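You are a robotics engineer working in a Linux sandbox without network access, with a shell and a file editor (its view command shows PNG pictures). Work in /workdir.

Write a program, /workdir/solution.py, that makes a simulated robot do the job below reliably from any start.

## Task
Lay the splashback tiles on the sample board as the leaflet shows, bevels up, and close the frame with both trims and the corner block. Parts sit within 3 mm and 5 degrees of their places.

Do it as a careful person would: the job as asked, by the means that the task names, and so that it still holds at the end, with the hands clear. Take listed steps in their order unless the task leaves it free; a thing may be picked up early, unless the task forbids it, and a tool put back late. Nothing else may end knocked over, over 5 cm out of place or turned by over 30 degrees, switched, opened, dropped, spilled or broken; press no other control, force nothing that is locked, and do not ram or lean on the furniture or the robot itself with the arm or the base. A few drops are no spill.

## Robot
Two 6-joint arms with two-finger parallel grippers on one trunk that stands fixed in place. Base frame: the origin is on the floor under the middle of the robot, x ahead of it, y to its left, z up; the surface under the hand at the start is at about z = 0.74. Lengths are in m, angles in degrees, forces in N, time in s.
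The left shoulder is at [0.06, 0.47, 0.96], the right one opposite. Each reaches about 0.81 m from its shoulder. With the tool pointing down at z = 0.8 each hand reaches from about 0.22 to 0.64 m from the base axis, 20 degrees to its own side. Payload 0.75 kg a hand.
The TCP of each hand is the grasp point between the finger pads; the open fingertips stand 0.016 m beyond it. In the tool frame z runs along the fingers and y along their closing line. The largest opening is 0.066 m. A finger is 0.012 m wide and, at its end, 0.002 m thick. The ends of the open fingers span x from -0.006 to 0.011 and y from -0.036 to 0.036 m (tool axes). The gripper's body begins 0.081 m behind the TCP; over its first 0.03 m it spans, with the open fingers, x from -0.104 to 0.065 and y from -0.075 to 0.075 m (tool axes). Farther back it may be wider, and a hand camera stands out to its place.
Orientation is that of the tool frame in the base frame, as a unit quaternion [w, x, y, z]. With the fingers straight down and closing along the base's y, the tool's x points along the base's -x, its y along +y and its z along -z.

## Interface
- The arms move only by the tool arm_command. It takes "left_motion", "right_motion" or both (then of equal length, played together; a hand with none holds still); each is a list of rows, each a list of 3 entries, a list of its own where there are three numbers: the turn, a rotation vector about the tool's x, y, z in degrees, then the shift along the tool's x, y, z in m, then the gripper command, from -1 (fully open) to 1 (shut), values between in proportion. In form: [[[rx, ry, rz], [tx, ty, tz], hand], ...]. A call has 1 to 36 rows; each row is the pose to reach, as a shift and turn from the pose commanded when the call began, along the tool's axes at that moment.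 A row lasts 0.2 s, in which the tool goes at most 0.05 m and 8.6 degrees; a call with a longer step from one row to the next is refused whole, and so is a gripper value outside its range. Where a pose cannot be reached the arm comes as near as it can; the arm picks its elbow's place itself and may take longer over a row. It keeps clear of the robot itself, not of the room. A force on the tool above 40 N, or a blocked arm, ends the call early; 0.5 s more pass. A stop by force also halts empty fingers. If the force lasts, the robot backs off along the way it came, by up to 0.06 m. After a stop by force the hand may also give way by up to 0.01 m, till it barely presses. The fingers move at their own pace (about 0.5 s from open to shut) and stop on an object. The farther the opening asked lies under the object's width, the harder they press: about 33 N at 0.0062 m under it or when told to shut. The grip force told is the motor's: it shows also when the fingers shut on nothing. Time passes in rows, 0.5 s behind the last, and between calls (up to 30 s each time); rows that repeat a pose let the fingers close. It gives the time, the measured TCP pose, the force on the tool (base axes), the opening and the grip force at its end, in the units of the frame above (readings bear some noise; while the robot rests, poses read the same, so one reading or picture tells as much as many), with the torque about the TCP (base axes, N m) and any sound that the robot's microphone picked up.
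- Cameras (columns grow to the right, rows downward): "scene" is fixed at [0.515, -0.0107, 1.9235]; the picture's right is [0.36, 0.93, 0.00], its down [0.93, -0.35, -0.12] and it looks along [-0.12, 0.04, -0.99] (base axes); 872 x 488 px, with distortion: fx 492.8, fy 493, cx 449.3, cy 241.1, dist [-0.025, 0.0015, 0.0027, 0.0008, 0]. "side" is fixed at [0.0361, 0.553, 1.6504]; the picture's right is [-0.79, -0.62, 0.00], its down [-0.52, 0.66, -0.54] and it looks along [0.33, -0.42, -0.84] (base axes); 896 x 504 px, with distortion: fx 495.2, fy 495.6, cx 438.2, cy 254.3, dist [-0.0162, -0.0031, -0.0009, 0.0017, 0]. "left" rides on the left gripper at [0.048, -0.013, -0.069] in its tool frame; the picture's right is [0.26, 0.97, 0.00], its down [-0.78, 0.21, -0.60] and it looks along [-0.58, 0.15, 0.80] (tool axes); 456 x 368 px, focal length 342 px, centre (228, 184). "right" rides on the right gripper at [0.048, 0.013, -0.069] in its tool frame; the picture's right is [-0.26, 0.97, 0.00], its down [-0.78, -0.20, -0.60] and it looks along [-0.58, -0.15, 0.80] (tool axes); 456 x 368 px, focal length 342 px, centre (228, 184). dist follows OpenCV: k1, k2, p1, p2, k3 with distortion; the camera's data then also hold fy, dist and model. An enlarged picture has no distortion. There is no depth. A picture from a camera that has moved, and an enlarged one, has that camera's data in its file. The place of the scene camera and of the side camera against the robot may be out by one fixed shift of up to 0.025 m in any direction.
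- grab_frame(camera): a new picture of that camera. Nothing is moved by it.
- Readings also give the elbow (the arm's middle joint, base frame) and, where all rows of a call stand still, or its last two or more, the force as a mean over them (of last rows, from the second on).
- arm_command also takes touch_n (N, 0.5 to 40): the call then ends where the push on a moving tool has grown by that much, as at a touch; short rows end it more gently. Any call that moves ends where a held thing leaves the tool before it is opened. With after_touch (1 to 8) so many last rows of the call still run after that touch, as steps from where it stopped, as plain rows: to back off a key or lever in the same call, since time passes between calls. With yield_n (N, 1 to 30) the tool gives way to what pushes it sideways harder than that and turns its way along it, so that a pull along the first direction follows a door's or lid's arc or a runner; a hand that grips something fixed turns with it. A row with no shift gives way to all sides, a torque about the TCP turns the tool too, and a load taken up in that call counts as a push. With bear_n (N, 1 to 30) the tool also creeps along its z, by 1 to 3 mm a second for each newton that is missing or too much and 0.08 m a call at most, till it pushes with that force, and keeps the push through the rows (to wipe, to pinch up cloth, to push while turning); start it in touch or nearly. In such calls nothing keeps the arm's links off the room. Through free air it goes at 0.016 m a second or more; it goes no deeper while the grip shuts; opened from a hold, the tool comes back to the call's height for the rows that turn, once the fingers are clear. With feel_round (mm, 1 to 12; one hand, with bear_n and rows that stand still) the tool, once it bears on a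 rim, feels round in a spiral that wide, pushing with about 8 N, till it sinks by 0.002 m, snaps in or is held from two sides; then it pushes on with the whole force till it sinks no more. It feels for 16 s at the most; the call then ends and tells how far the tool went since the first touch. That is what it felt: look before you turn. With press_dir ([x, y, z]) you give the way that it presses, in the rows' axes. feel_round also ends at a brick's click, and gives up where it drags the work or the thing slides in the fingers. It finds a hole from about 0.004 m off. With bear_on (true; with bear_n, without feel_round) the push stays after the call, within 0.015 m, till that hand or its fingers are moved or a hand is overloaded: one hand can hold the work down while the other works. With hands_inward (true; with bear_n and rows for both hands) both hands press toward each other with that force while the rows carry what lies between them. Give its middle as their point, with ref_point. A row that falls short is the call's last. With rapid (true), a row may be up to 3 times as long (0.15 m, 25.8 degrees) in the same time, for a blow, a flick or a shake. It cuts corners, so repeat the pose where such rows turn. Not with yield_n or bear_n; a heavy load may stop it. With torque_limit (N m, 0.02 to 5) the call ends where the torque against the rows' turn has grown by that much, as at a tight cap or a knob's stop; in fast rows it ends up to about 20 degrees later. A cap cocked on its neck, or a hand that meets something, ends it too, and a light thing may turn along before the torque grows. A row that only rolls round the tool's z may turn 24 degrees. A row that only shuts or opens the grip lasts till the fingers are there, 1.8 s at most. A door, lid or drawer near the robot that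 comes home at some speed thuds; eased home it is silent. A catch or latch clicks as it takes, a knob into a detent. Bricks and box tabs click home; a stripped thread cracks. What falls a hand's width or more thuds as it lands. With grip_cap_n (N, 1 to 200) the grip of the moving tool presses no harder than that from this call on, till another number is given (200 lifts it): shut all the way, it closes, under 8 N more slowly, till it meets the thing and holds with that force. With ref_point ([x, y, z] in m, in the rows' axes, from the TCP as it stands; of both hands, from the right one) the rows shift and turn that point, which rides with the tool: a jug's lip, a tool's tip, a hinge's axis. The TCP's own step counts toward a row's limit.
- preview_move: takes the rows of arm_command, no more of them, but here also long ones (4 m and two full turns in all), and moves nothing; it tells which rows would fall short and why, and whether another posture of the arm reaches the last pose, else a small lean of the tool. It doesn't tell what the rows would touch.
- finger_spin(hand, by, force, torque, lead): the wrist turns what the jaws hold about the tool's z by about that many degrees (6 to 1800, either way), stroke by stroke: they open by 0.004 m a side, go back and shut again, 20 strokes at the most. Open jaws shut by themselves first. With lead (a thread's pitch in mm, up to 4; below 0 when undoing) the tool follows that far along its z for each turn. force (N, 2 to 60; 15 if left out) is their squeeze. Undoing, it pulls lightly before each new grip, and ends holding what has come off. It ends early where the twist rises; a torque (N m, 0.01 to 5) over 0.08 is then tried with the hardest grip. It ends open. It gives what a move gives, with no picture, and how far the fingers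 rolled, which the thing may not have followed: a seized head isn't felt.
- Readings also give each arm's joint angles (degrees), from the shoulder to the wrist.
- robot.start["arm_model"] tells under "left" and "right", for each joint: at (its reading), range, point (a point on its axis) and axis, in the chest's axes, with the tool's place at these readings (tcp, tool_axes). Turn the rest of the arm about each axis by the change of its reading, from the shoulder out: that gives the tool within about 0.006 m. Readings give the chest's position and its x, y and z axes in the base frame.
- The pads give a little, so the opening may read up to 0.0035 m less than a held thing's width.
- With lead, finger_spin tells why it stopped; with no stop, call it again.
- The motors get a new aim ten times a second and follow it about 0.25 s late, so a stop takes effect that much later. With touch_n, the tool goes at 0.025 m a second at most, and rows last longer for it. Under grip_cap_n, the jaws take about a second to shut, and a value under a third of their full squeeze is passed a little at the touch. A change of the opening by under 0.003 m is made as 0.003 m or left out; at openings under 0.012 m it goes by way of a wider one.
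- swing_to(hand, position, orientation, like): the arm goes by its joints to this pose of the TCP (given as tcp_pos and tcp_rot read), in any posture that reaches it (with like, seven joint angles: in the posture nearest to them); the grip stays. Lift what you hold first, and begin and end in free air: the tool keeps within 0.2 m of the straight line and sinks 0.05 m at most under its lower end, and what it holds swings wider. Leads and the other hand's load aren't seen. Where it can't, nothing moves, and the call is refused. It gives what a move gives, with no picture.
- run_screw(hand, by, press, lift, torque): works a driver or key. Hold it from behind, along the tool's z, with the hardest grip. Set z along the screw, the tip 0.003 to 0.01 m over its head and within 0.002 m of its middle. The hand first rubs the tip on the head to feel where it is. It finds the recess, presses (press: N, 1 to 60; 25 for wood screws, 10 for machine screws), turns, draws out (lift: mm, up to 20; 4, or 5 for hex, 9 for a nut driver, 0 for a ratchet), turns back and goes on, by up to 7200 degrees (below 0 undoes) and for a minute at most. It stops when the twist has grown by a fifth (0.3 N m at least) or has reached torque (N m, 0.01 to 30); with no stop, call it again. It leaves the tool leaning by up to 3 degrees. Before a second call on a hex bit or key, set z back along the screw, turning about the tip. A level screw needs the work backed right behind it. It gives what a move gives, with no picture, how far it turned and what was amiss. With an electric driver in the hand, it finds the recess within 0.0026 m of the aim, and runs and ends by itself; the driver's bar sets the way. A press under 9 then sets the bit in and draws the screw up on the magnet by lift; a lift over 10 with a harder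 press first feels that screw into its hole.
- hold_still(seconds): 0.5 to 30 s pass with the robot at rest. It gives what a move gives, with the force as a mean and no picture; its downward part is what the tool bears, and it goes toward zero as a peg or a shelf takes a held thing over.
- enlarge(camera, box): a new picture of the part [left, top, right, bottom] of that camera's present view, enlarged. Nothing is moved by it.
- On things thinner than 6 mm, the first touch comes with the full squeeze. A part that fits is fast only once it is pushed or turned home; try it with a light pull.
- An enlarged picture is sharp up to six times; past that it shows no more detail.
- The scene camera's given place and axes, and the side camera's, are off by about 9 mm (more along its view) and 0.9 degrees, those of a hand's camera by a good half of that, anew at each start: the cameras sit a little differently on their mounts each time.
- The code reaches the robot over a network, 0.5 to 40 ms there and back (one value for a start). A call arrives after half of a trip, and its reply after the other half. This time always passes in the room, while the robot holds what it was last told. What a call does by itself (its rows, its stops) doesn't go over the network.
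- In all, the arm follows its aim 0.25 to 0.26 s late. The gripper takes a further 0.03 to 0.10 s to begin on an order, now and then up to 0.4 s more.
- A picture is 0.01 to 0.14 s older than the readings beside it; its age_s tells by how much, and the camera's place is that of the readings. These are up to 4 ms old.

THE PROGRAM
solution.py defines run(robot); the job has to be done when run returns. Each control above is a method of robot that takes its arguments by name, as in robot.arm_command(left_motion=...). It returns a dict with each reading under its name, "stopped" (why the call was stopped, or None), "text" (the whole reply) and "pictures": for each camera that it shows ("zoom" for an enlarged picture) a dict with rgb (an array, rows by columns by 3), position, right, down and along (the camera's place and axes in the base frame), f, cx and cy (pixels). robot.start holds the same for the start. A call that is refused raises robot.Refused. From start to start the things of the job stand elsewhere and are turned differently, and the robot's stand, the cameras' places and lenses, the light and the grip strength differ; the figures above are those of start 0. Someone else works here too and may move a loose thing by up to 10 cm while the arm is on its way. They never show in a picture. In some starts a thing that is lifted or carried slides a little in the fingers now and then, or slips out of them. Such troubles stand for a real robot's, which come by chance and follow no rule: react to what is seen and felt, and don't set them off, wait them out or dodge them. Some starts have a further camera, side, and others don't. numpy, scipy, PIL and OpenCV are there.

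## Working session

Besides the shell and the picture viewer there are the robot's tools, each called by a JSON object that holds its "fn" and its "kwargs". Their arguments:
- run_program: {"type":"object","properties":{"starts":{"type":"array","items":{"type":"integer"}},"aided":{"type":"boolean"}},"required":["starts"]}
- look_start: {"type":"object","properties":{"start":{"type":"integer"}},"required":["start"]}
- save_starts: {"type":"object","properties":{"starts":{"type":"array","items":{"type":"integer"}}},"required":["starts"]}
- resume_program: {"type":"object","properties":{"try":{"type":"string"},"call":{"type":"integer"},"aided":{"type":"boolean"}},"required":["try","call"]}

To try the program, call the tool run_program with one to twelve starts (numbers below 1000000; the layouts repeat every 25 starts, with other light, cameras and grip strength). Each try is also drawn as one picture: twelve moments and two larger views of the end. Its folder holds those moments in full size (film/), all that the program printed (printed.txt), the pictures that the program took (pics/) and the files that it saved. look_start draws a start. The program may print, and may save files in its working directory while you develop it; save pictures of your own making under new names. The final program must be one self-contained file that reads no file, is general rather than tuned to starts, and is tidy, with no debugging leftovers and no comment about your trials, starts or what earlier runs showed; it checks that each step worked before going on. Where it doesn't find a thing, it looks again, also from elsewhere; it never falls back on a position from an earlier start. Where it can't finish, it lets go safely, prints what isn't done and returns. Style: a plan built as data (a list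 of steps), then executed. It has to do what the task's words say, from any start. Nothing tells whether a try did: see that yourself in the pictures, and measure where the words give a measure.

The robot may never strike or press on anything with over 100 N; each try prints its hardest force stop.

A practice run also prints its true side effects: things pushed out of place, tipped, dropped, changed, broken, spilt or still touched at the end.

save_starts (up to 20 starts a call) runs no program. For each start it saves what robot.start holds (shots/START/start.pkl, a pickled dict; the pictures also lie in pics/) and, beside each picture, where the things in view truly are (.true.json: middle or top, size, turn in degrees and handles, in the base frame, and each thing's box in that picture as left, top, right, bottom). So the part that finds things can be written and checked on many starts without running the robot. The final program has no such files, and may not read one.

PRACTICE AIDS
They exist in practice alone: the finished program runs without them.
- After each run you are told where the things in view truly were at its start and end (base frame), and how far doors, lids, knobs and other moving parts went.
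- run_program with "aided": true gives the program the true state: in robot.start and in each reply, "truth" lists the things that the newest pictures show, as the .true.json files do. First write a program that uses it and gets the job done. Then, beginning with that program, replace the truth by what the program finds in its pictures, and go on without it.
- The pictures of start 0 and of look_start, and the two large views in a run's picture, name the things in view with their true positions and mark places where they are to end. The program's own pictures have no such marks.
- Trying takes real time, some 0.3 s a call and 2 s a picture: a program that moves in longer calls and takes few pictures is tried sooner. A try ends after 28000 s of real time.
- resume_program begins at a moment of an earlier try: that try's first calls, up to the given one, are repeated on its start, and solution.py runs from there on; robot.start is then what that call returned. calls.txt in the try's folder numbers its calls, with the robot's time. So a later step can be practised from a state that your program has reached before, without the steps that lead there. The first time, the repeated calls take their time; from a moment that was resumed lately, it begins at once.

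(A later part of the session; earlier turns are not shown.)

```bash
cd /workdir && ls && cp -r src v/src_049 && wc -l src/*.py && cat mk.sh && diff -r src v/src_046 | head -400
```

```text
__pycache__
dev_board0.py
devlib.py
e1.py
e2.py
e3.py
e4.py
e5.py
e6.py
e7.py
ed.py
fin.py
lib0.py
mk.sh
mont.py
mont2.py
pics
runs
shots
show.py
simall.sh
simr.sh
sm.py
solution.py
src
start0
t1.py
t10.py
t11.py
t12.py
t13.py
t14.py
t15.py
t16.py
t17.py
t18.py
t19.py
t2.py
t20.py
t21.py
t22.py
t23.py
t24.py
t25.py
t26.py
t27.py
t28.py
t29.py
t3.py
t30.py
t31.py
t32.py
t33.py
t34.py
t35.py
t36.py
t37.py
t38.py
t39.py
t4.py
t40.py
t41.py
t42.py
t43.py
t44.py
t45.py
t46.py
t47.py
t48.py
t49.py
t5.py
t50.py
t51.py
t52.py
t53.py
t54.py
t55.py
t56.py
t57.py
t58.py
t58b.py
t59.py
t6.py
t60.py
t61.py
t62.py
t63.py
t64.py
t65.py
t66.py
t67.py
t68.py
t69.py
t7.py
t70.py
t71.py
t71b.py
t72.py
t72b.py
t73.py
t74.py
t75.py
t76.py
t77.py
t78.py
t79.py
t8.py
t80.py
t81.py
t82.py
t83.py
t84.py
t85.py
t86.py
t87.py
t88.py
t89.py
t9.py
t90.py
t91.py
t92.py
t93.py
t94.py
t95.py
t96.py
t97.py
t98.py
thr.py
tr.sh
v
x1.py
x2.py
x3.py
x4.py
x_body.py
x_common.py
x_dev.py
x_drop.py
x_drop2.py
x_drop3.py
x_drop4.py
x_exp.py
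x_pins.py
   105 src/a_base.py
   163 src/b_shapes.py
   249 src/c_fit.py
    85 src/d1_find.py
   360 src/d2_room.py
    73 src/e_fingers.py
    50 src/f_kin.py
   187 src/g_arm.py
   376 src/h_plan.py
   350 src/i_hands.py
   266 src/j_job.py
  2264 total
cd /workdir; cat src/*.py x_dev.py "$@" > solution.py; python3 -m py_compile solution.py
diff -r src/d1_find.py v/src_046/d1_find.py
23c23
<         self.tint, self.new_edges = tint_of(self.rgb), np.zeros(known.shape, np.float32)
---
>         self.tint = tint_of(self.rgb)
54c54
<             core, rim, ring = out < -1 * MM, np.abs(out) < 1.2 * MM, (out > 2 * MM) & (out < 8 * MM)
---
>             core, ring = out < -1 * MM, (out > 2 * MM) & (out < 8 * MM)
57d56
<             score += cv2.filter2D(self.new_edges, -1, np.float32(rim / rim.sum()))
73,77c72
<         """Paints as bare wood all that looks as it did before, and notes the edges that were not there then."""
<         def edges(rgb):
<             return cv2.morphologyEx(np.log(rgb + 20), cv2.MORPH_GRADIENT, np.ones((2, 2))).max(-1)
< 
<         self.new_edges = np.clip((edges(self.rgb) - edges(before) - 0.03) / 0.1, 0, 1) * self.known
---
>         """Paints as bare wood all that looks as it did before."""
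diff -r src/d2_room.py v/src_046/d2_room.py
174a175,179
>     def unsunk(self, part):
>         """The part's pose, raised as far as a corner of it would lie in the table or the slab."""
>         corners = apply(part.pose, part.shape.corners)
>         return shifted(part.pose, UP * max(min(map(self.support, corners)) - corners[:, 2].min(), 0))
> 
205,224d209
<     def weigh(self, views, camera, part, others, below):
<         """Fits a part as it would rest on the lower things; tells how well the pictures bear it out.
< 
<         It cannot lie steeply, nor in other things, nor on them with an outline that is really theirs.
<         """
<         for reaches in ((6, 3), (3, 2)):
<             part.pose = self.resting(part, below)
<             found = fit(views, camera, KNOWN, others + [part], {part: LYING}, reaches)
<         steep = part.pose[2, 2] < 0.7
<         part.share = min(found.share(part), 0.5 if steep else 1)
<         merit = found.matched[part].sum() * part.share
<         if steep or not found.confirms(part) or any(clashes(part, other) for other in others):
<             return 0
<         if self.rests(part):
<             return merit
<         bare = fit(views, camera, KNOWN, others, {}, (2,))
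<         covered = sum((bare.matched[thing] - found.matched[thing]).sum() for thing in below[1:]
<                       if abs(wrap(yaw_of(thing.pose) - yaw_of(part.pose), np.pi / 2)) < 4 * DEG)
<         return 0.85 * merit if covered < merit / 3 else 0
< 
228c213
<         The fits begin round the start, and then round the best of them.
---
>         It has to rest on lower things, and cannot lie over edges of theirs that are plainly seen.
236c221
<         misses, results, plain = near_misses(np.eye(4), shape), [], False
---
>         results = []
238,244c223,238
<             best = Thing(kind, middle, share=0)
<             for index, miss in enumerate(misses + misses[1:]):
<                 part = Thing(kind, (middle if index < len(misses) else best.pose) @ miss, toppled)
<                 merit = self.weigh(views, camera, part, others, below)
<                 results += [(merit * (0.9 if results else 1), part)] * bool(merit)
<                 best, plain = max(best, part, key=lambda thing: thing.share), plain or part.share > 0.9
<                 if plain or best.share < 0.25:
---
>             for pose in near_misses(middle, shape):
>                 part = Thing(kind, pose, toppled)
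>                 for reaches in ((6, 3), (3, 2)):
>                     part.pose = self.resting(part, below)
>                     doubt = LYING if self.rests(part) else ASKEW
>                     found = fit(views, camera, KNOWN, others + [part], {part: doubt}, reaches)
>                 afloat = np.abs(apply(part.pose - self.resting(part, below), part.shape.corners)[:, 2]).max() > 5 * MM
>                 part.pose, part.share = self.unsunk(part), found.share(part)
>                 if found.confirms(part) and not afloat and not any(clashes(part, other) for other in others):
>                     merit, covered = found.matched[part].sum() * part.share, 0
>                     if not self.rests(part):
>                         bare, merit = fit(views, camera, KNOWN, others, {}, (2,)), 0.85 * merit
>                         covered = sum((bare.matched[t] - found.matched[t]).sum() for t in below[1:])
>                     if covered < 0.4 * merit:
>                         results.append((merit * (0.9 if results else 1), part))
>                 if part.share > 0.9 and not afloat or part.share < 0.25 and not results:
263,271c257,258
<     def forget(self, part):
<         self.parts.remove(part)
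<         self.lost.append(part)
< 
<     def search(self, views, camera, before=None, strict=False):
<         """Seeks the parts that are unsure: beside the known ones, or where it looked otherwise before.
< 
<         A strict search admits only parts that are clearly seen to lie flat.
<         """
---
>     def search(self, views, camera, before=None):
>         """Seeks the parts that are unsure: beside the known ones, or where it looked otherwise before."""
275a263,264
>         for solid in self.board.shape.solids[1:3]:
>             table.blank(self.board.pose, solid)
283,284d271
<             for solid in self.board.shape.solids[1:3] if shape.holes else ():
<                 table.blank(self.board.pose, solid)
287,291c274,276
<                 ray = camera[:3, 3] - (x, y, MAP_Z)
<                 top = max(tops(np.array([(x, y, MAP_Z)]), self.things)[0], TABLE_Z) + shape.size[2]
<                 start = flat(*(x, y) + ray[:2] * (top - MAP_Z) / ray[2], self.ceiling, yaw)
<                 part = score > 0.3 and self.unsure(*kinds) and self.examine(views, camera, wanted[0], start)
<                 if part and (not strict or part.share > SURE_SHARE and self.rests(part)):
---
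>                 part = score > 0.3 and self.unsure(*kinds) \
>                     and self.examine(views, camera, wanted[0], flat(x, y, self.ceiling, yaw))
>                 if part:
diff -r src/h_plan.py v/src_046/h_plan.py
77c77
< GRASP_ROOM, RELEASE_ROOM, SHORT_FALL = 11 * MM, 7 * MM, 3 * MM
---
> GRASP_ROOM, RELEASE_ROOM = 11 * MM, 7 * MM
162d161
<                     placed += UP * np.clip(level - placed[:, 2].min(), 0, SHORT_FALL * (part is arm.load))
diff -r src/i_hands.py v/src_046/i_hands.py
127d126
<             self.room.forget(part)
141c140
<                 self.room.search([view], camera, strict=True)
---
>                 self.room.search([view], camera)
175d173
<             self.room.forget(part)
216,219c214,215
<         """Brings the load straight down until its middle would be at this height, or the fingertips are down."""
<         place = (arm.tool @ inverse(arm.grip))[:3, 3]
<         leeway = apply(arm.tool, hand_points(arm.width))[:, 2].min() - self.room.support(place) + 1 * MM
<         arm.glide(shifted(arm.tool, -UP * min(place[2] - height, leeway)), 0.03, free=False)
---
>         """Brings the load straight down until its middle would be at this height."""
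>         arm.glide(shifted(arm.tool, UP * (height - (arm.tool @ inverse(arm.grip))[2, 3])), 0.03, free=False)
```

```bash
cd /workdir && cat src/a_base.py src/b_shapes.py src/c_fit.py
```

```text
"""Lays the splashback sample: four rows of tiles, then the corner block and both trims."""
import itertools
from dataclasses import dataclass, replace
from functools import cached_property, partial

import cv2
import numpy as np
from scipy.linalg import block_diag
from scipy.optimize import linprog
from scipy.spatial.transform import Rotation

MM = 1e-3
DEG = np.pi / 180
TABLE_Z = 0.74
UP = np.array([0.0, 0.0, 1.0])


# ---------------------------------------------------------------- geometry

def turn(vector):
    return cv2.Rodrigues(np.asarray(vector, float))[0]


def turn_vector(rotation):
    return Rotation.from_matrix(rotation).as_rotvec()


def rot_x(a):
    c, s = np.cos(a), np.sin(a)
    return np.array([[1, 0, 0], [0, c, -s], [0, s, c]])


def rot_y(a):
    c, s = np.cos(a), np.sin(a)
    return np.array([[c, 0, s], [0, 1, 0], [-s, 0, c]])


def rot_z(a):
    c, s = np.cos(a), np.sin(a)
    return np.array([[c, -s, 0], [s, c, 0], [0, 0, 1]])


def frame(rotation=None, place=(0, 0, 0)):
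    pose = np.eye(4)
    if rotation is not None:
        pose[:3, :3] = rotation
    pose[:3, 3] = place
    return pose


def flat(x, y, z, yaw=0.0):
    return frame(rot_z(yaw), (x, y, z))


def inverse(pose):
    return frame(pose[:3, :3].T, -pose[:3, :3].T @ pose[:3, 3])


def apply(pose, points):
    return np.asarray(points) @ pose[:3, :3].T + pose[:3, 3]


def shifted(pose, shift):
    return frame(pose[:3, :3], pose[:3, 3] + shift)


def nudged(pose, step):
    """The pose moved by step: a shift, then a turn about its own origin, both in outer axes."""
    return frame(turn(step[3:]) @ pose[:3, :3], pose[:3, 3] + step[:3])


def difference(pose, origin):
    """The step that nudges origin to pose."""
    return np.r_[pose[:3, 3] - origin[:3, 3], turn_vector(pose[:3, :3] @ origin[:3, :3].T)]


def rates(function, values):
    """How the pose that the function gives changes with each of the values."""
    pose = function(values)
    return np.array([difference(function(values + step), pose) / 1e-6 for step in np.eye(len(values)) * 1e-6]).T


def yaw_of(pose):
    return np.arctan2(pose[1, 0], pose[0, 0])


def wrap(angle, period=2 * np.pi):
    return (angle + period / 2) % period - period / 2


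def unit(vector):
    return vector / (np.linalg.norm(vector, axis=-1, keepdims=True) + 1e-12)


def heading(angle):
    return np.array([np.cos(angle), np.sin(angle), 0.0])


def lattice(xs, ys, zs):
    return list(itertools.product(np.linspace(*xs), np.linspace(*ys), np.linspace(*zs)))


def spread(shift, height, tilt, yaw):
    """Standard deviations of a step, from millimetres and degrees."""
    return np.array([shift * MM, shift * MM, height * MM, tilt * DEG, tilt * DEG, yaw * DEG])


# ---------------------------------------------------------------- the things of the job

# Tints as log(red / green), log(green / blue) under white light.
TINTS = {"wood": (0.20, 0.36), "neutral": (0.0, -0.02), "green": (-0.75, 0.30),
         "blue": (-0.28, -0.22), "oak": (0.33, 0.32), "brass": (0.08, 0.55)}


class Prism:
    """An upright convex solid whose top edge may be bevelled; stations line its sides."""

    def __init__(self, corners, bottom, top, tint, bevel=(0.0, 0.0), pitch=3 * MM):
        corners = np.asarray(corners, float)
        sides = np.roll(corners, -1, 0) - corners
        width, drop = bevel
        self.corners, self.bottom, self.top, self.tint = corners, bottom, top, tint
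        normals, offsets = [UP, -UP], [top, -bottom]
        points, along, outward = [], [], []
        for corner, side in zip(corners, sides):
            length = np.linalg.norm(side)
            tangent = np.r_[side / length, 0.0]
            out = np.cross(tangent, UP)
            start = np.r_[corner, 0.0]
            normals.append(out)
            offsets.append(out @ start)
            if width:
                slope = unit(out * drop + UP * width)
                normals.append(slope)
                offsets.append(slope @ (start + UP * (top - drop)))
            margin = min(length / 2, max(width, 1.5 * MM))
            for t in np.linspace(margin, length - margin, 1 + int((length - 2 * margin) / pitch)):
                foot = start + tangent * t
                crease = foot - out * width + UP * top if width else np.full(3, np.nan)
                points.append([foot + UP * bottom, foot + UP * (top - drop), crease])
                along.append(tangent)
                outward.append(out)
        self.normals, self.offsets = np.array(normals), np.array(offsets)
        self.points, self.along, self.outward = map(np.array, (points, along, outward))
        self.middle = np.r_[corners.mean(0), (bottom + top) / 2]
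        self.radius = np.linalg.norm(np.c_[corners, np.full(len(corners), top)] - self.middle, axis=1).max()

    def depth(self, points):
        """How far each point lies inside; negative outside."""
        return (self.offsets - points @ self.normals.T).min(-1)


def rectangle(x, y, length, width):
    return np.array([(-1, -1), (1, -1), (1, 1), (-1, 1)]) * (length / 2, width / 2) + (x, y)


def circle(x, y, radius, sides=8):
    angles = (np.arange(sides) + 0.5) * 2 * np.pi / sides
    return np.c_[np.cos(angles), np.sin(angles)] * radius / np.cos(np.pi / sides) + (x, y)


@dataclass(eq=False)
class Shape:
    """A thing's solids in its own frame: origin under its middle, x along its length."""
    solids: list
    size: tuple
    holes: tuple = ()

    @property
    def period(self):
        return np.pi / 2 if self.size[0] == self.size[1] else np.pi

    @property
    def turns(self):
        return [flat(0, 0, 0, yaw) for yaw in np.arange(0, 6.2, self.period)]

    @property
    def corners(self):
        return np.c_[self.solids[0].corners, np.zeros(4)]

    @cached_property
    def sole(self):
        """Points all over its underside, closer together than a pin is wide."""
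        xs, ys = (np.linspace(-side / 2, side / 2, int(side / (4 * MM)) + 2) for side in self.size[:2])
        return np.array(list(itertools.product(xs, ys, [4 * MM])))


def tile_shape(length, tint):
    size = (length, TILE_WIDTH, TILE_HEIGHT)
    return Shape([Prism(rectangle(0, 0, *size[:2]), 0, TILE_HEIGHT, tint, BEVEL)], size)


def trim_shape(length, width, tint, holes):
    solids = [Prism(rectangle(0, 0, length, width), 0, TRIM_HEIGHT, tint)]
    solids += [Prism(circle(x, 0, HOLE_RADIUS), TRIM_HEIGHT, TRIM_HEIGHT + 0.05 * MM, "hole")
               for x in holes]
    return Shape(solids, (length, width, TRIM_HEIGHT), holes)


def toppled_shape(shape):
    """A part on its side: a trim with its holes across it, the block with its hole along it."""
    length, width, height = shape.size
    size = (height, width, length) if length == width else (length, height, width)
    return Shape([Prism(rectangle(0, 0, *size[:2]), 0, size[2], shape.solids[0].tint)], size)


def board_shape():
    """Origin: on the table under the inner corner of the two fixed trims; x away, y left."""
    w, top = TRIM_WIDTH, SLAB + 13.1 * MM

    def box(near, far, right, left):
        return np.array([(near, right), (far, right), (far, left), (near, left)]) * MM

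    solids = [Prism(box(-216.9, 15.9, -315.5, 15.9), 0, SLAB, "blue"),
              Prism(box(0.2, 15.8, -313.4, 15.8), SLAB, top, "oak"),
              Prism(box(-214.6, -0.8, 0.2, 15.8), SLAB, top, "oak")]
    solids += [Prism(circle(x, y, PIN_RADIUS), SLAB, SLAB + PIN_HEIGHT, "brass", PIN_TIP)
               for x, y in PINS]
    solids += [Prism(circle(x, y, SCREW_RADIUS), top, top + 0.5 * MM, "neutral") for x, y in SCREWS]
    return Shape(solids, (DEPTH + 2 * w, SPAN + 2 * w, top))


def leaflet_shape():
    """The sheet on its stand, as a wedge: x away, y up, z to the right."""
    side = [(0, 0), (STAND_DEPTH, 0), SHEET_HEIGHT * SHEET_UP[::2]]
    return Shape([Prism(side, -SHEET_WIDTH / 2, SHEET_WIDTH / 2, "neutral")], (STAND_DEPTH, SHEET_HEIGHT, SHEET_WIDTH))


TILE_LENGTH, TILE_WIDTH, TILE_HEIGHT = 98.6 * MM, 49.15 * MM, 9.5 * MM
BEVEL = (6 * MM, 2.3 * MM)
TRIM_WIDTH, TRIM_HEIGHT, HOLE_RADIUS = 16 * MM, 13.4 * MM, 3.7 * MM
DEPTH, SPAN, SLAB = 199 * MM, 297.8 * MM, 11.6 * MM
PIN_RADIUS, PIN_HEIGHT, PIN_TIP = 2.9 * MM, 12 * MM, (1.3 * MM, 1.5 * MM)
LONG_HOLE, SHORT_HOLE = 110 * MM, 70 * MM
SCREW_RADIUS = 4 * MM
NEAR_LINE, RIGHT_LINE = -DEPTH - TRIM_WIDTH / 2, -SPAN - TRIM_WIDTH / 2
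PINS = [(NEAR_LINE, RIGHT_LINE)] + [(NEAR_LINE, -SPAN / 2 + s * LONG_HOLE) for s in (-1, 1)] \
    + [(-DEPTH / 2 + s * SHORT_HOLE, RIGHT_LINE) for s in (-1, 1)]
SHEET_WIDTH, SHEET_HEIGHT, SHEET_LEAN, STAND_DEPTH = 0.42, 0.302, 30 * DEG, 0.195
SHEET_UP = np.array([np.sin(SHEET_LEAN), 0, np.cos(SHEET_LEAN)])
SCREWS = np.array([(8, 8), (8, -148.9), (8, -297.8), (-199, 8)]) * MM
SHAPES = {"black tile": tile_shape(TILE_LENGTH, "neutral"),
          "grey tile": tile_shape(TILE_LENGTH, "neutral"),
          "green tile": tile_shape(TILE_LENGTH, "green"),
          "half tile": tile_shape(TILE_WIDTH, "neutral"),
          "long trim": trim_shape(296.5 * MM, TRIM_WIDTH, "oak", (-LONG_HOLE, LONG_HOLE)),
          "short trim": trim_shape(197.4 * MM, TRIM_WIDTH, "oak", (-SHORT_HOLE, SHORT_HOLE)),
          "corner block": trim_shape(15.5 * MM, 15.5 * MM, "brass", (0.0,)),
          "board": board_shape(),
          "leaflet": leaflet_shape()}
TOPPLED = {kind: toppled_shape(shape) for kind, shape in SHAPES.items() if shape.holes}


@dataclass(eq=False)
class Thing:
    """The share tells how much of its outline the last pictures of it bore out."""
    kind: str
    pose: np.ndarray
    toppled: bool = False
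    share: float = 1.0

    @property
    def shape(self):
        return (TOPPLED if self.toppled else SHAPES)[self.kind]

    @property
    def place(self):
        return self.pose[:3, 3]


# ---------------------------------------------------------------- fitting models to pictures

class View:
    """An undistorted picture, the pixels of it that are of use, and screens that may hide the work."""

    def __init__(self, picture):
        self.rgb = picture["rgb"].astype(np.float32)
        self.f, self.centre = picture["f"], np.array([picture["cx"], picture["cy"]]) - 0.5
        axes = np.array([picture[name] for name in ("right", "down", "along")], float).T
        self.given = frame(Rotation.from_matrix(axes).as_matrix(), picture["position"])
        self.clear, self.screens = np.ones(self.rgb.shape[:2], np.uint8), []

    def project(self, camera, points):
        local = (points - camera[:3, 3]) @ camera[:3, :3]
        return self.centre + self.f * local[..., :2] / np.maximum(local[..., 2:], 1e-3)

    def rays(self, camera, pixels):
        local = np.c_[(pixels - self.centre) / self.f, np.ones(len(pixels))]
        return unit(local @ camera[:3, :3].T)

    def hide(self, camera, points):
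        outline = cv2.convexHull(np.clip(self.project(camera, points), -2e4, 2e4).astype(np.int32))
        cv2.fillConvexPoly(self.clear, outline, 0)

    def sample(self, pixels, image=None):
        """Values of the image at pixels (rows by columns by 2); zero outside it."""
        image = self.rgb if image is None else image
        return cv2.remap(image, pixels.astype(np.float32), None, cv2.INTER_LINEAR)

    def shows(self, pixels):
        if pixels.size == 0:
            return np.zeros(pixels.shape[:-1], bool)
        pixels = np.nan_to_num(pixels, nan=-9.0)
        return self.sample(pixels.reshape(-1, 1, 2), self.clear).reshape(pixels.shape[:-1]) > 0


def tint_of(rgb):
    logs = np.log(rgb + 6.0)
    return logs[..., :2] - logs[..., 1:]


def cast(eye, rays, things, inset=0.0):
    """Distance to the first solid along each ray, and that solid's tint."""
    distance = np.full(len(rays), np.inf)
    tints = np.tile(TINTS["wood"], (len(rays), 1))
    for thing in things:
        origin = (eye - thing.place) @ thing.pose[:3, :3]
        local = rays @ thing.pose[:3, :3]
        for solid in thing.shape.solids:
            if solid.tint == "hole":
                continue
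            to_middle = solid.middle - origin
            near = np.flatnonzero(to_middle @ to_middle - (local @ to_middle) ** 2 < solid.radius ** 2)
            rate = local[near] @ solid.normals.T
            at = (solid.offsets - inset - solid.normals @ origin) / np.where(rate == 0, 1e-12, rate)
            enter = np.where(rate < 0, at, -np.inf).max(1)
            leave = np.where(rate >= 0, at, np.inf).min(1)
            hit = (enter < leave) & (enter > 0) & (enter < distance[near])
            distance[near[hit]] = enter[hit]
            tints[near[hit]] = TINTS[solid.tint]
    return distance, tints


def tops(points, things):
    """The height of the things over these points, or 0 where there is none."""
    eye = points.mean(0) + 50 * UP
    rays = unit(points - eye)
    return np.maximum(eye[2] + rays[:, 2] * cast(eye, rays, things)[0], 0)


@dataclass
class Edges:
    """Model points, each with the pixel and the normal of the picture edge found for it.

    A seam, a narrow gap, or a side seen against its own tint may show no edge; all other points are firm.
    """
    view: View
    owner: np.ndarray
    end: np.ndarray
    local: np.ndarray
    pixel: np.ndarray
    normal: np.ndarray
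    weight: np.ndarray
    firm: np.ndarray


def find_edges(view, camera, things, reach):
    """Seeks every visible side of the things within reach pixels of where it is expected.

    A side shows up to three parallel lines (foot, shoulder, top of the bevel), which are sought
    together, and only where the tint changes across them as the model says it should.
    """
    solids = [(i, thing, solid) for i, thing in enumerate(things) for solid in thing.shape.solids]
    owner = np.concatenate([np.full(len(s.points), i) for i, _, s in solids])
    end = np.concatenate([np.abs(s.outward[:, 0]) > 0.5 for _, _, s in solids])
    local = np.concatenate([s.points for _, _, s in solids])
    points = np.concatenate([apply(t.pose, s.points) for _, t, s in solids])
    along = np.concatenate([s.along @ t.pose[:3, :3].T for _, t, s in solids])
    inside = np.concatenate([np.tile(TINTS.get(s.tint, (np.nan, np.nan)), (len(s.points), 1))
                             for _, _, s in solids])
    eye = camera[:3, 3]
    pixels = view.project(camera, points)
    keep = view.shows(pixels[:, 1]) & ((points[:, 1] - eye) @ camera[:3, 2] > 0.03)
    owner, end, local, points, along, inside, pixels = (
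        a[keep] for a in (owner, end, local, points, along, inside, pixels))
    rays = np.nan_to_num(points - eye).reshape(-1, 3)
    first, _ = cast(eye, unit(rays), things + view.screens, 0.3 * MM)
    seen = (first > np.linalg.norm(rays, axis=1)).reshape(-1, 3) & ~np.isnan(points[..., 0])
    keep = seen[:, 1]
    owner, end, local, points, along, inside, pixels, seen = (
        a[keep] for a in (owner, end, local, points, along, inside, pixels, seen))
    pixel = pixels[:, 1]
    if len(pixel) == 0:
        return Edges(view, owner, end, local[:, 1], pixel, pixel, np.zeros(0), end)
    tangent = unit(view.project(camera, points[:, 1] + along * MM) - pixel)
    normal = np.c_[-tangent[:, 1], tangent[:, 0]]
    lines = np.where(seen, np.nan_to_num(((pixels - pixel[:, None]) * normal[:, None]).sum(-1)), 0)
    seen &= np.abs(lines) < 30
    lines = np.where(seen, lines, 0)
    outer = np.maximum(lines[:, 0], 0) + 2.5
    past = view.rays(camera, pixel + normal * outer[:, None])
    distance, outside = cast(eye, past, things + view.screens)
    abutting = eye[2] + past[:, 2] * distance > points[:, 0, 2] + 3 * MM
    shaded = ~abutting & (tops(points[:, 0] + np.cross(along, UP) * 6.5 * MM, things) > points[:, 0, 2] + 3 * MM)

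    pad = int(np.abs(lines).max()) + 6
    steps = np.arange(-reach - pad, reach + pad + 0.1, 0.5)
    track = pixel[:, None] + normal[:, None] * steps[None, :, None]
    profile = sum(view.sample(track + t * tangent[:, None]) for t in (-1.5, -0.5, 0.5, 1.5)) / 4
    free = view.sample(track, view.clear.astype(np.float32))
    slope = np.zeros(track.shape[:2], np.float32)
    slope[:, 2:-2] = np.linalg.norm(profile[:, 4:] - profile[:, :-4], axis=-1)
    slope = cv2.GaussianBlur(slope, (5, 1), 1.0) / (profile.mean((1, 2))[:, None] + 30)
    strength = np.sqrt(slope + 0.02) - np.sqrt(0.02)
    shifts = np.arange(-reach, reach + 0.1, 0.5)
    rows = np.tile(np.arange(len(pixel))[:, None], (1, len(shifts)))

    def at(image, offset):
        return view.sample(np.dstack([(shifts + offset[:, None] - steps[0]) * 2, rows]), image)

    score = sum(at(strength, lines[:, k]) * seen[:, k:k + 1] for k in range(3))
    within, beyond = at(profile, np.full(len(pixel), -2.0)), at(profile, outer)
    step = np.nan_to_num(outside - inside)
    size = np.linalg.norm(step, axis=1)[:, None]
    change = tint_of(beyond) - tint_of(within)
    share = (change * step[:, None]).sum(-1) / (size ** 2 + 1e-9)
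    agreement = np.where(size > 0.1, np.clip((share - 0.15) / 0.4, 0, 1), 0.5)
    brighter = np.log((within.sum(-1) + 20) / (beyond.sum(-1) + 20))
    glare = (inside == TINTS["brass"]).all(1)[:, None] * np.clip(brighter / 0.2 - 0.3, 0, 1)
    agreement = np.maximum(agreement, np.maximum(glare, 0.5 * shaded[:, None]))
    agreement = np.where(np.isnan(inside[:, :1]), np.minimum(np.abs(brighter) / 0.4, 1), agreement)
    score *= agreement * (at(free, np.full(len(pixel), -3.0)) > 0.99) * (at(free, outer + 1) > 0.99)
    best = np.argmax(score * np.exp(-0.5 * (shifts / reach) ** 2), 1)
    index = np.arange(len(best))
    left, peak, right = (score[index, np.clip(best + k, 0, len(shifts) - 1)] for k in (-1, 0, 1))
    fine = 0.5 * (left - right) / np.minimum(left - 2 * peak + right, -1e-6)
    shift = shifts[best] + 0.5 * np.clip(fine, -1, 1)
    weight = np.clip((peak - 0.08) / 0.3, 0, 1) * (best > 0) * (best < len(shifts) - 1)
    firm = (size[:, 0] > 0.1) & ~abutting & ~shaded | np.isnan(inside[:, 0])
    return Edges(view, owner, end, local[:, 1], pixel + normal * shift[:, None], normal, weight, firm)


@dataclass
class Fit:
    """For each thing, its stations [long sides, ends]: those in sight, those that tell, those on an edge."""
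    camera: np.ndarray
    covariance: np.ndarray
    sighted: dict
    stations: dict
    matched: dict

    def share(self, *things):
        """The part of the things' visible outlines that lies on edges of the picture."""
        return sum(self.matched[t].sum() for t in things) / max(sum(self.stations[t].sum() for t in things), 1)

    def confirms(self, thing, least=10):
        stations, matched = self.stations[thing], self.matched[thing]
        return matched.sum() >= max(least, 0.5 * self.sighted[thing].sum()) and self.share(thing) > 0.6 \
            and (matched >= 0.35 * stations - 0.5).all()

    def refutes(self, thing):
        return self.stations[thing].sum() >= 20 and self.share(thing) < 0.35


def fit(views, camera, covariance, things, doubts, reaches=(8, 4, 2), start=None, carried=False):
    """Adjusts the camera, and the things that have a doubt (in their own axes), to the views' edges.

    If the last thing is carried along with the camera, its doubt is that of its place in the hand.
    """
    free = [thing for thing in things if thing in doubts]
    priors = [camera] + [thing.pose for thing in free]
    axes = [block_diag(t.pose[:3, :3], t.pose[:3, :3]) / doubts[t] for t in free]
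    information = block_diag(np.linalg.inv(covariance), *(a @ a.T for a in axes))
    if carried:
        link = np.eye(len(information))
        link[-6:, :6] = -rates(lambda step: nudged(camera, step) @ inverse(camera) @ priors[-1], np.zeros(6))
        information = link.T @ information @ link
    column = np.array([6 + 6 * free.index(t) if t in free else -1 for t in things])
    camera = camera if start is None else start
    for reach in reaches:
        found = [find_edges(view, camera, things, reach) for view in views]
        for scale in (reach, reach / 2, reach / 3, reach / 3):
            now = [camera] + [thing.pose for thing in free]
            matrix = information.copy()
            pull = -information @ np.concatenate([difference(a, b) for a, b in zip(now, priors)])
            poses = np.array([thing.pose for thing in things])
            counts = np.zeros((3, len(things), 2))
            for edges in found:
                view, owner = edges.view, edges.owner
                arm = np.einsum("nij,nj->ni", poses[owner, :3, :3], edges.local)
                points = arm + poses[owner, :3, 3]
                seen = (points - camera[:3, 3]) @ camera[:3, :3]
                miss = ((view.project(camera, points) - edges.pixel) * edges.normal).sum(1)
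                rate = np.c_[edges.normal, -(edges.normal * seen[:, :2]).sum(1) / seen[:, 2]]
                rate = rate * view.f / seen[:, 2:] @ camera[:3, :3].T
                jacobian = np.zeros((len(miss), len(pull)))
                jacobian[:, :6] = -np.c_[rate, np.cross(points - camera[:3, 3], rate)]
                moving = np.flatnonzero(column[owner] >= 0)
                jacobian[moving[:, None], column[owner[moving], None] + np.arange(6)] = \
                    np.c_[rate, np.cross(arm, rate)][moving]
                weight = edges.weight * (edges.firm | (edges.weight > 0.45))
                weight /= (1 + (miss / scale) ** 2) ** 2 * max(scale, 1.0) ** 2
                matrix += jacobian.T @ (jacobian * weight[:, None])
                pull -= jacobian.T @ (weight * miss)
                hit = (edges.weight > 0.15) & (np.abs(miss) < np.maximum(1.2, 0.45 * MM * view.f / seen[:, 2]))
                for count, counted in zip(counts, (True, edges.firm | hit, hit)):
                    np.add.at(count, (owner, edges.end.astype(int)), counted)
            step = np.linalg.solve(matrix, pull).reshape(-1, 6)
            camera = nudged(camera, step[0])
            for thing, own in zip(free, step[1:]):
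                thing.pose = nudged(thing.pose, own)
    return Fit(camera, np.linalg.inv(matrix)[:6, :6], *(dict(zip(things, count)) for count in counts))


def align_roughly(view, camera, things, step=5, margin=14):
    """The camera, turned so that the tints of the model lie best on those of the picture."""
    height, width = (n // step for n in view.clear.shape)
    columns, rows = (np.arange(-margin, n + margin) * step + (step - 1) / 2 for n in (width, height))
    pixels = np.dstack(np.meshgrid(columns, rows))
    _, tints = cast(camera[:3, 3], view.rays(camera, pixels.reshape(-1, 2)), things + view.screens)
    model = cv2.GaussianBlur(np.float32(tints.reshape(pixels.shape)), (0, 0), 1.0)
    inner = pixels[margin:-margin, margin:-margin]
    seen = tint_of(view.sample(inner, cv2.blur(view.rgb, (step, step))))
    score = cv2.matchTemplate(model, seen, cv2.TM_CCOEFF_NORMED, mask=np.float32(view.shows(inner)))
    row, column = np.unravel_index(np.argmax(np.nan_to_num(score, nan=-1, posinf=-1, neginf=-1)), score.shape)
    right, down = (np.array([column, row]) - margin) * step / view.f * 0.9
    return camera @ frame(turn([-down, right, 0]))
```

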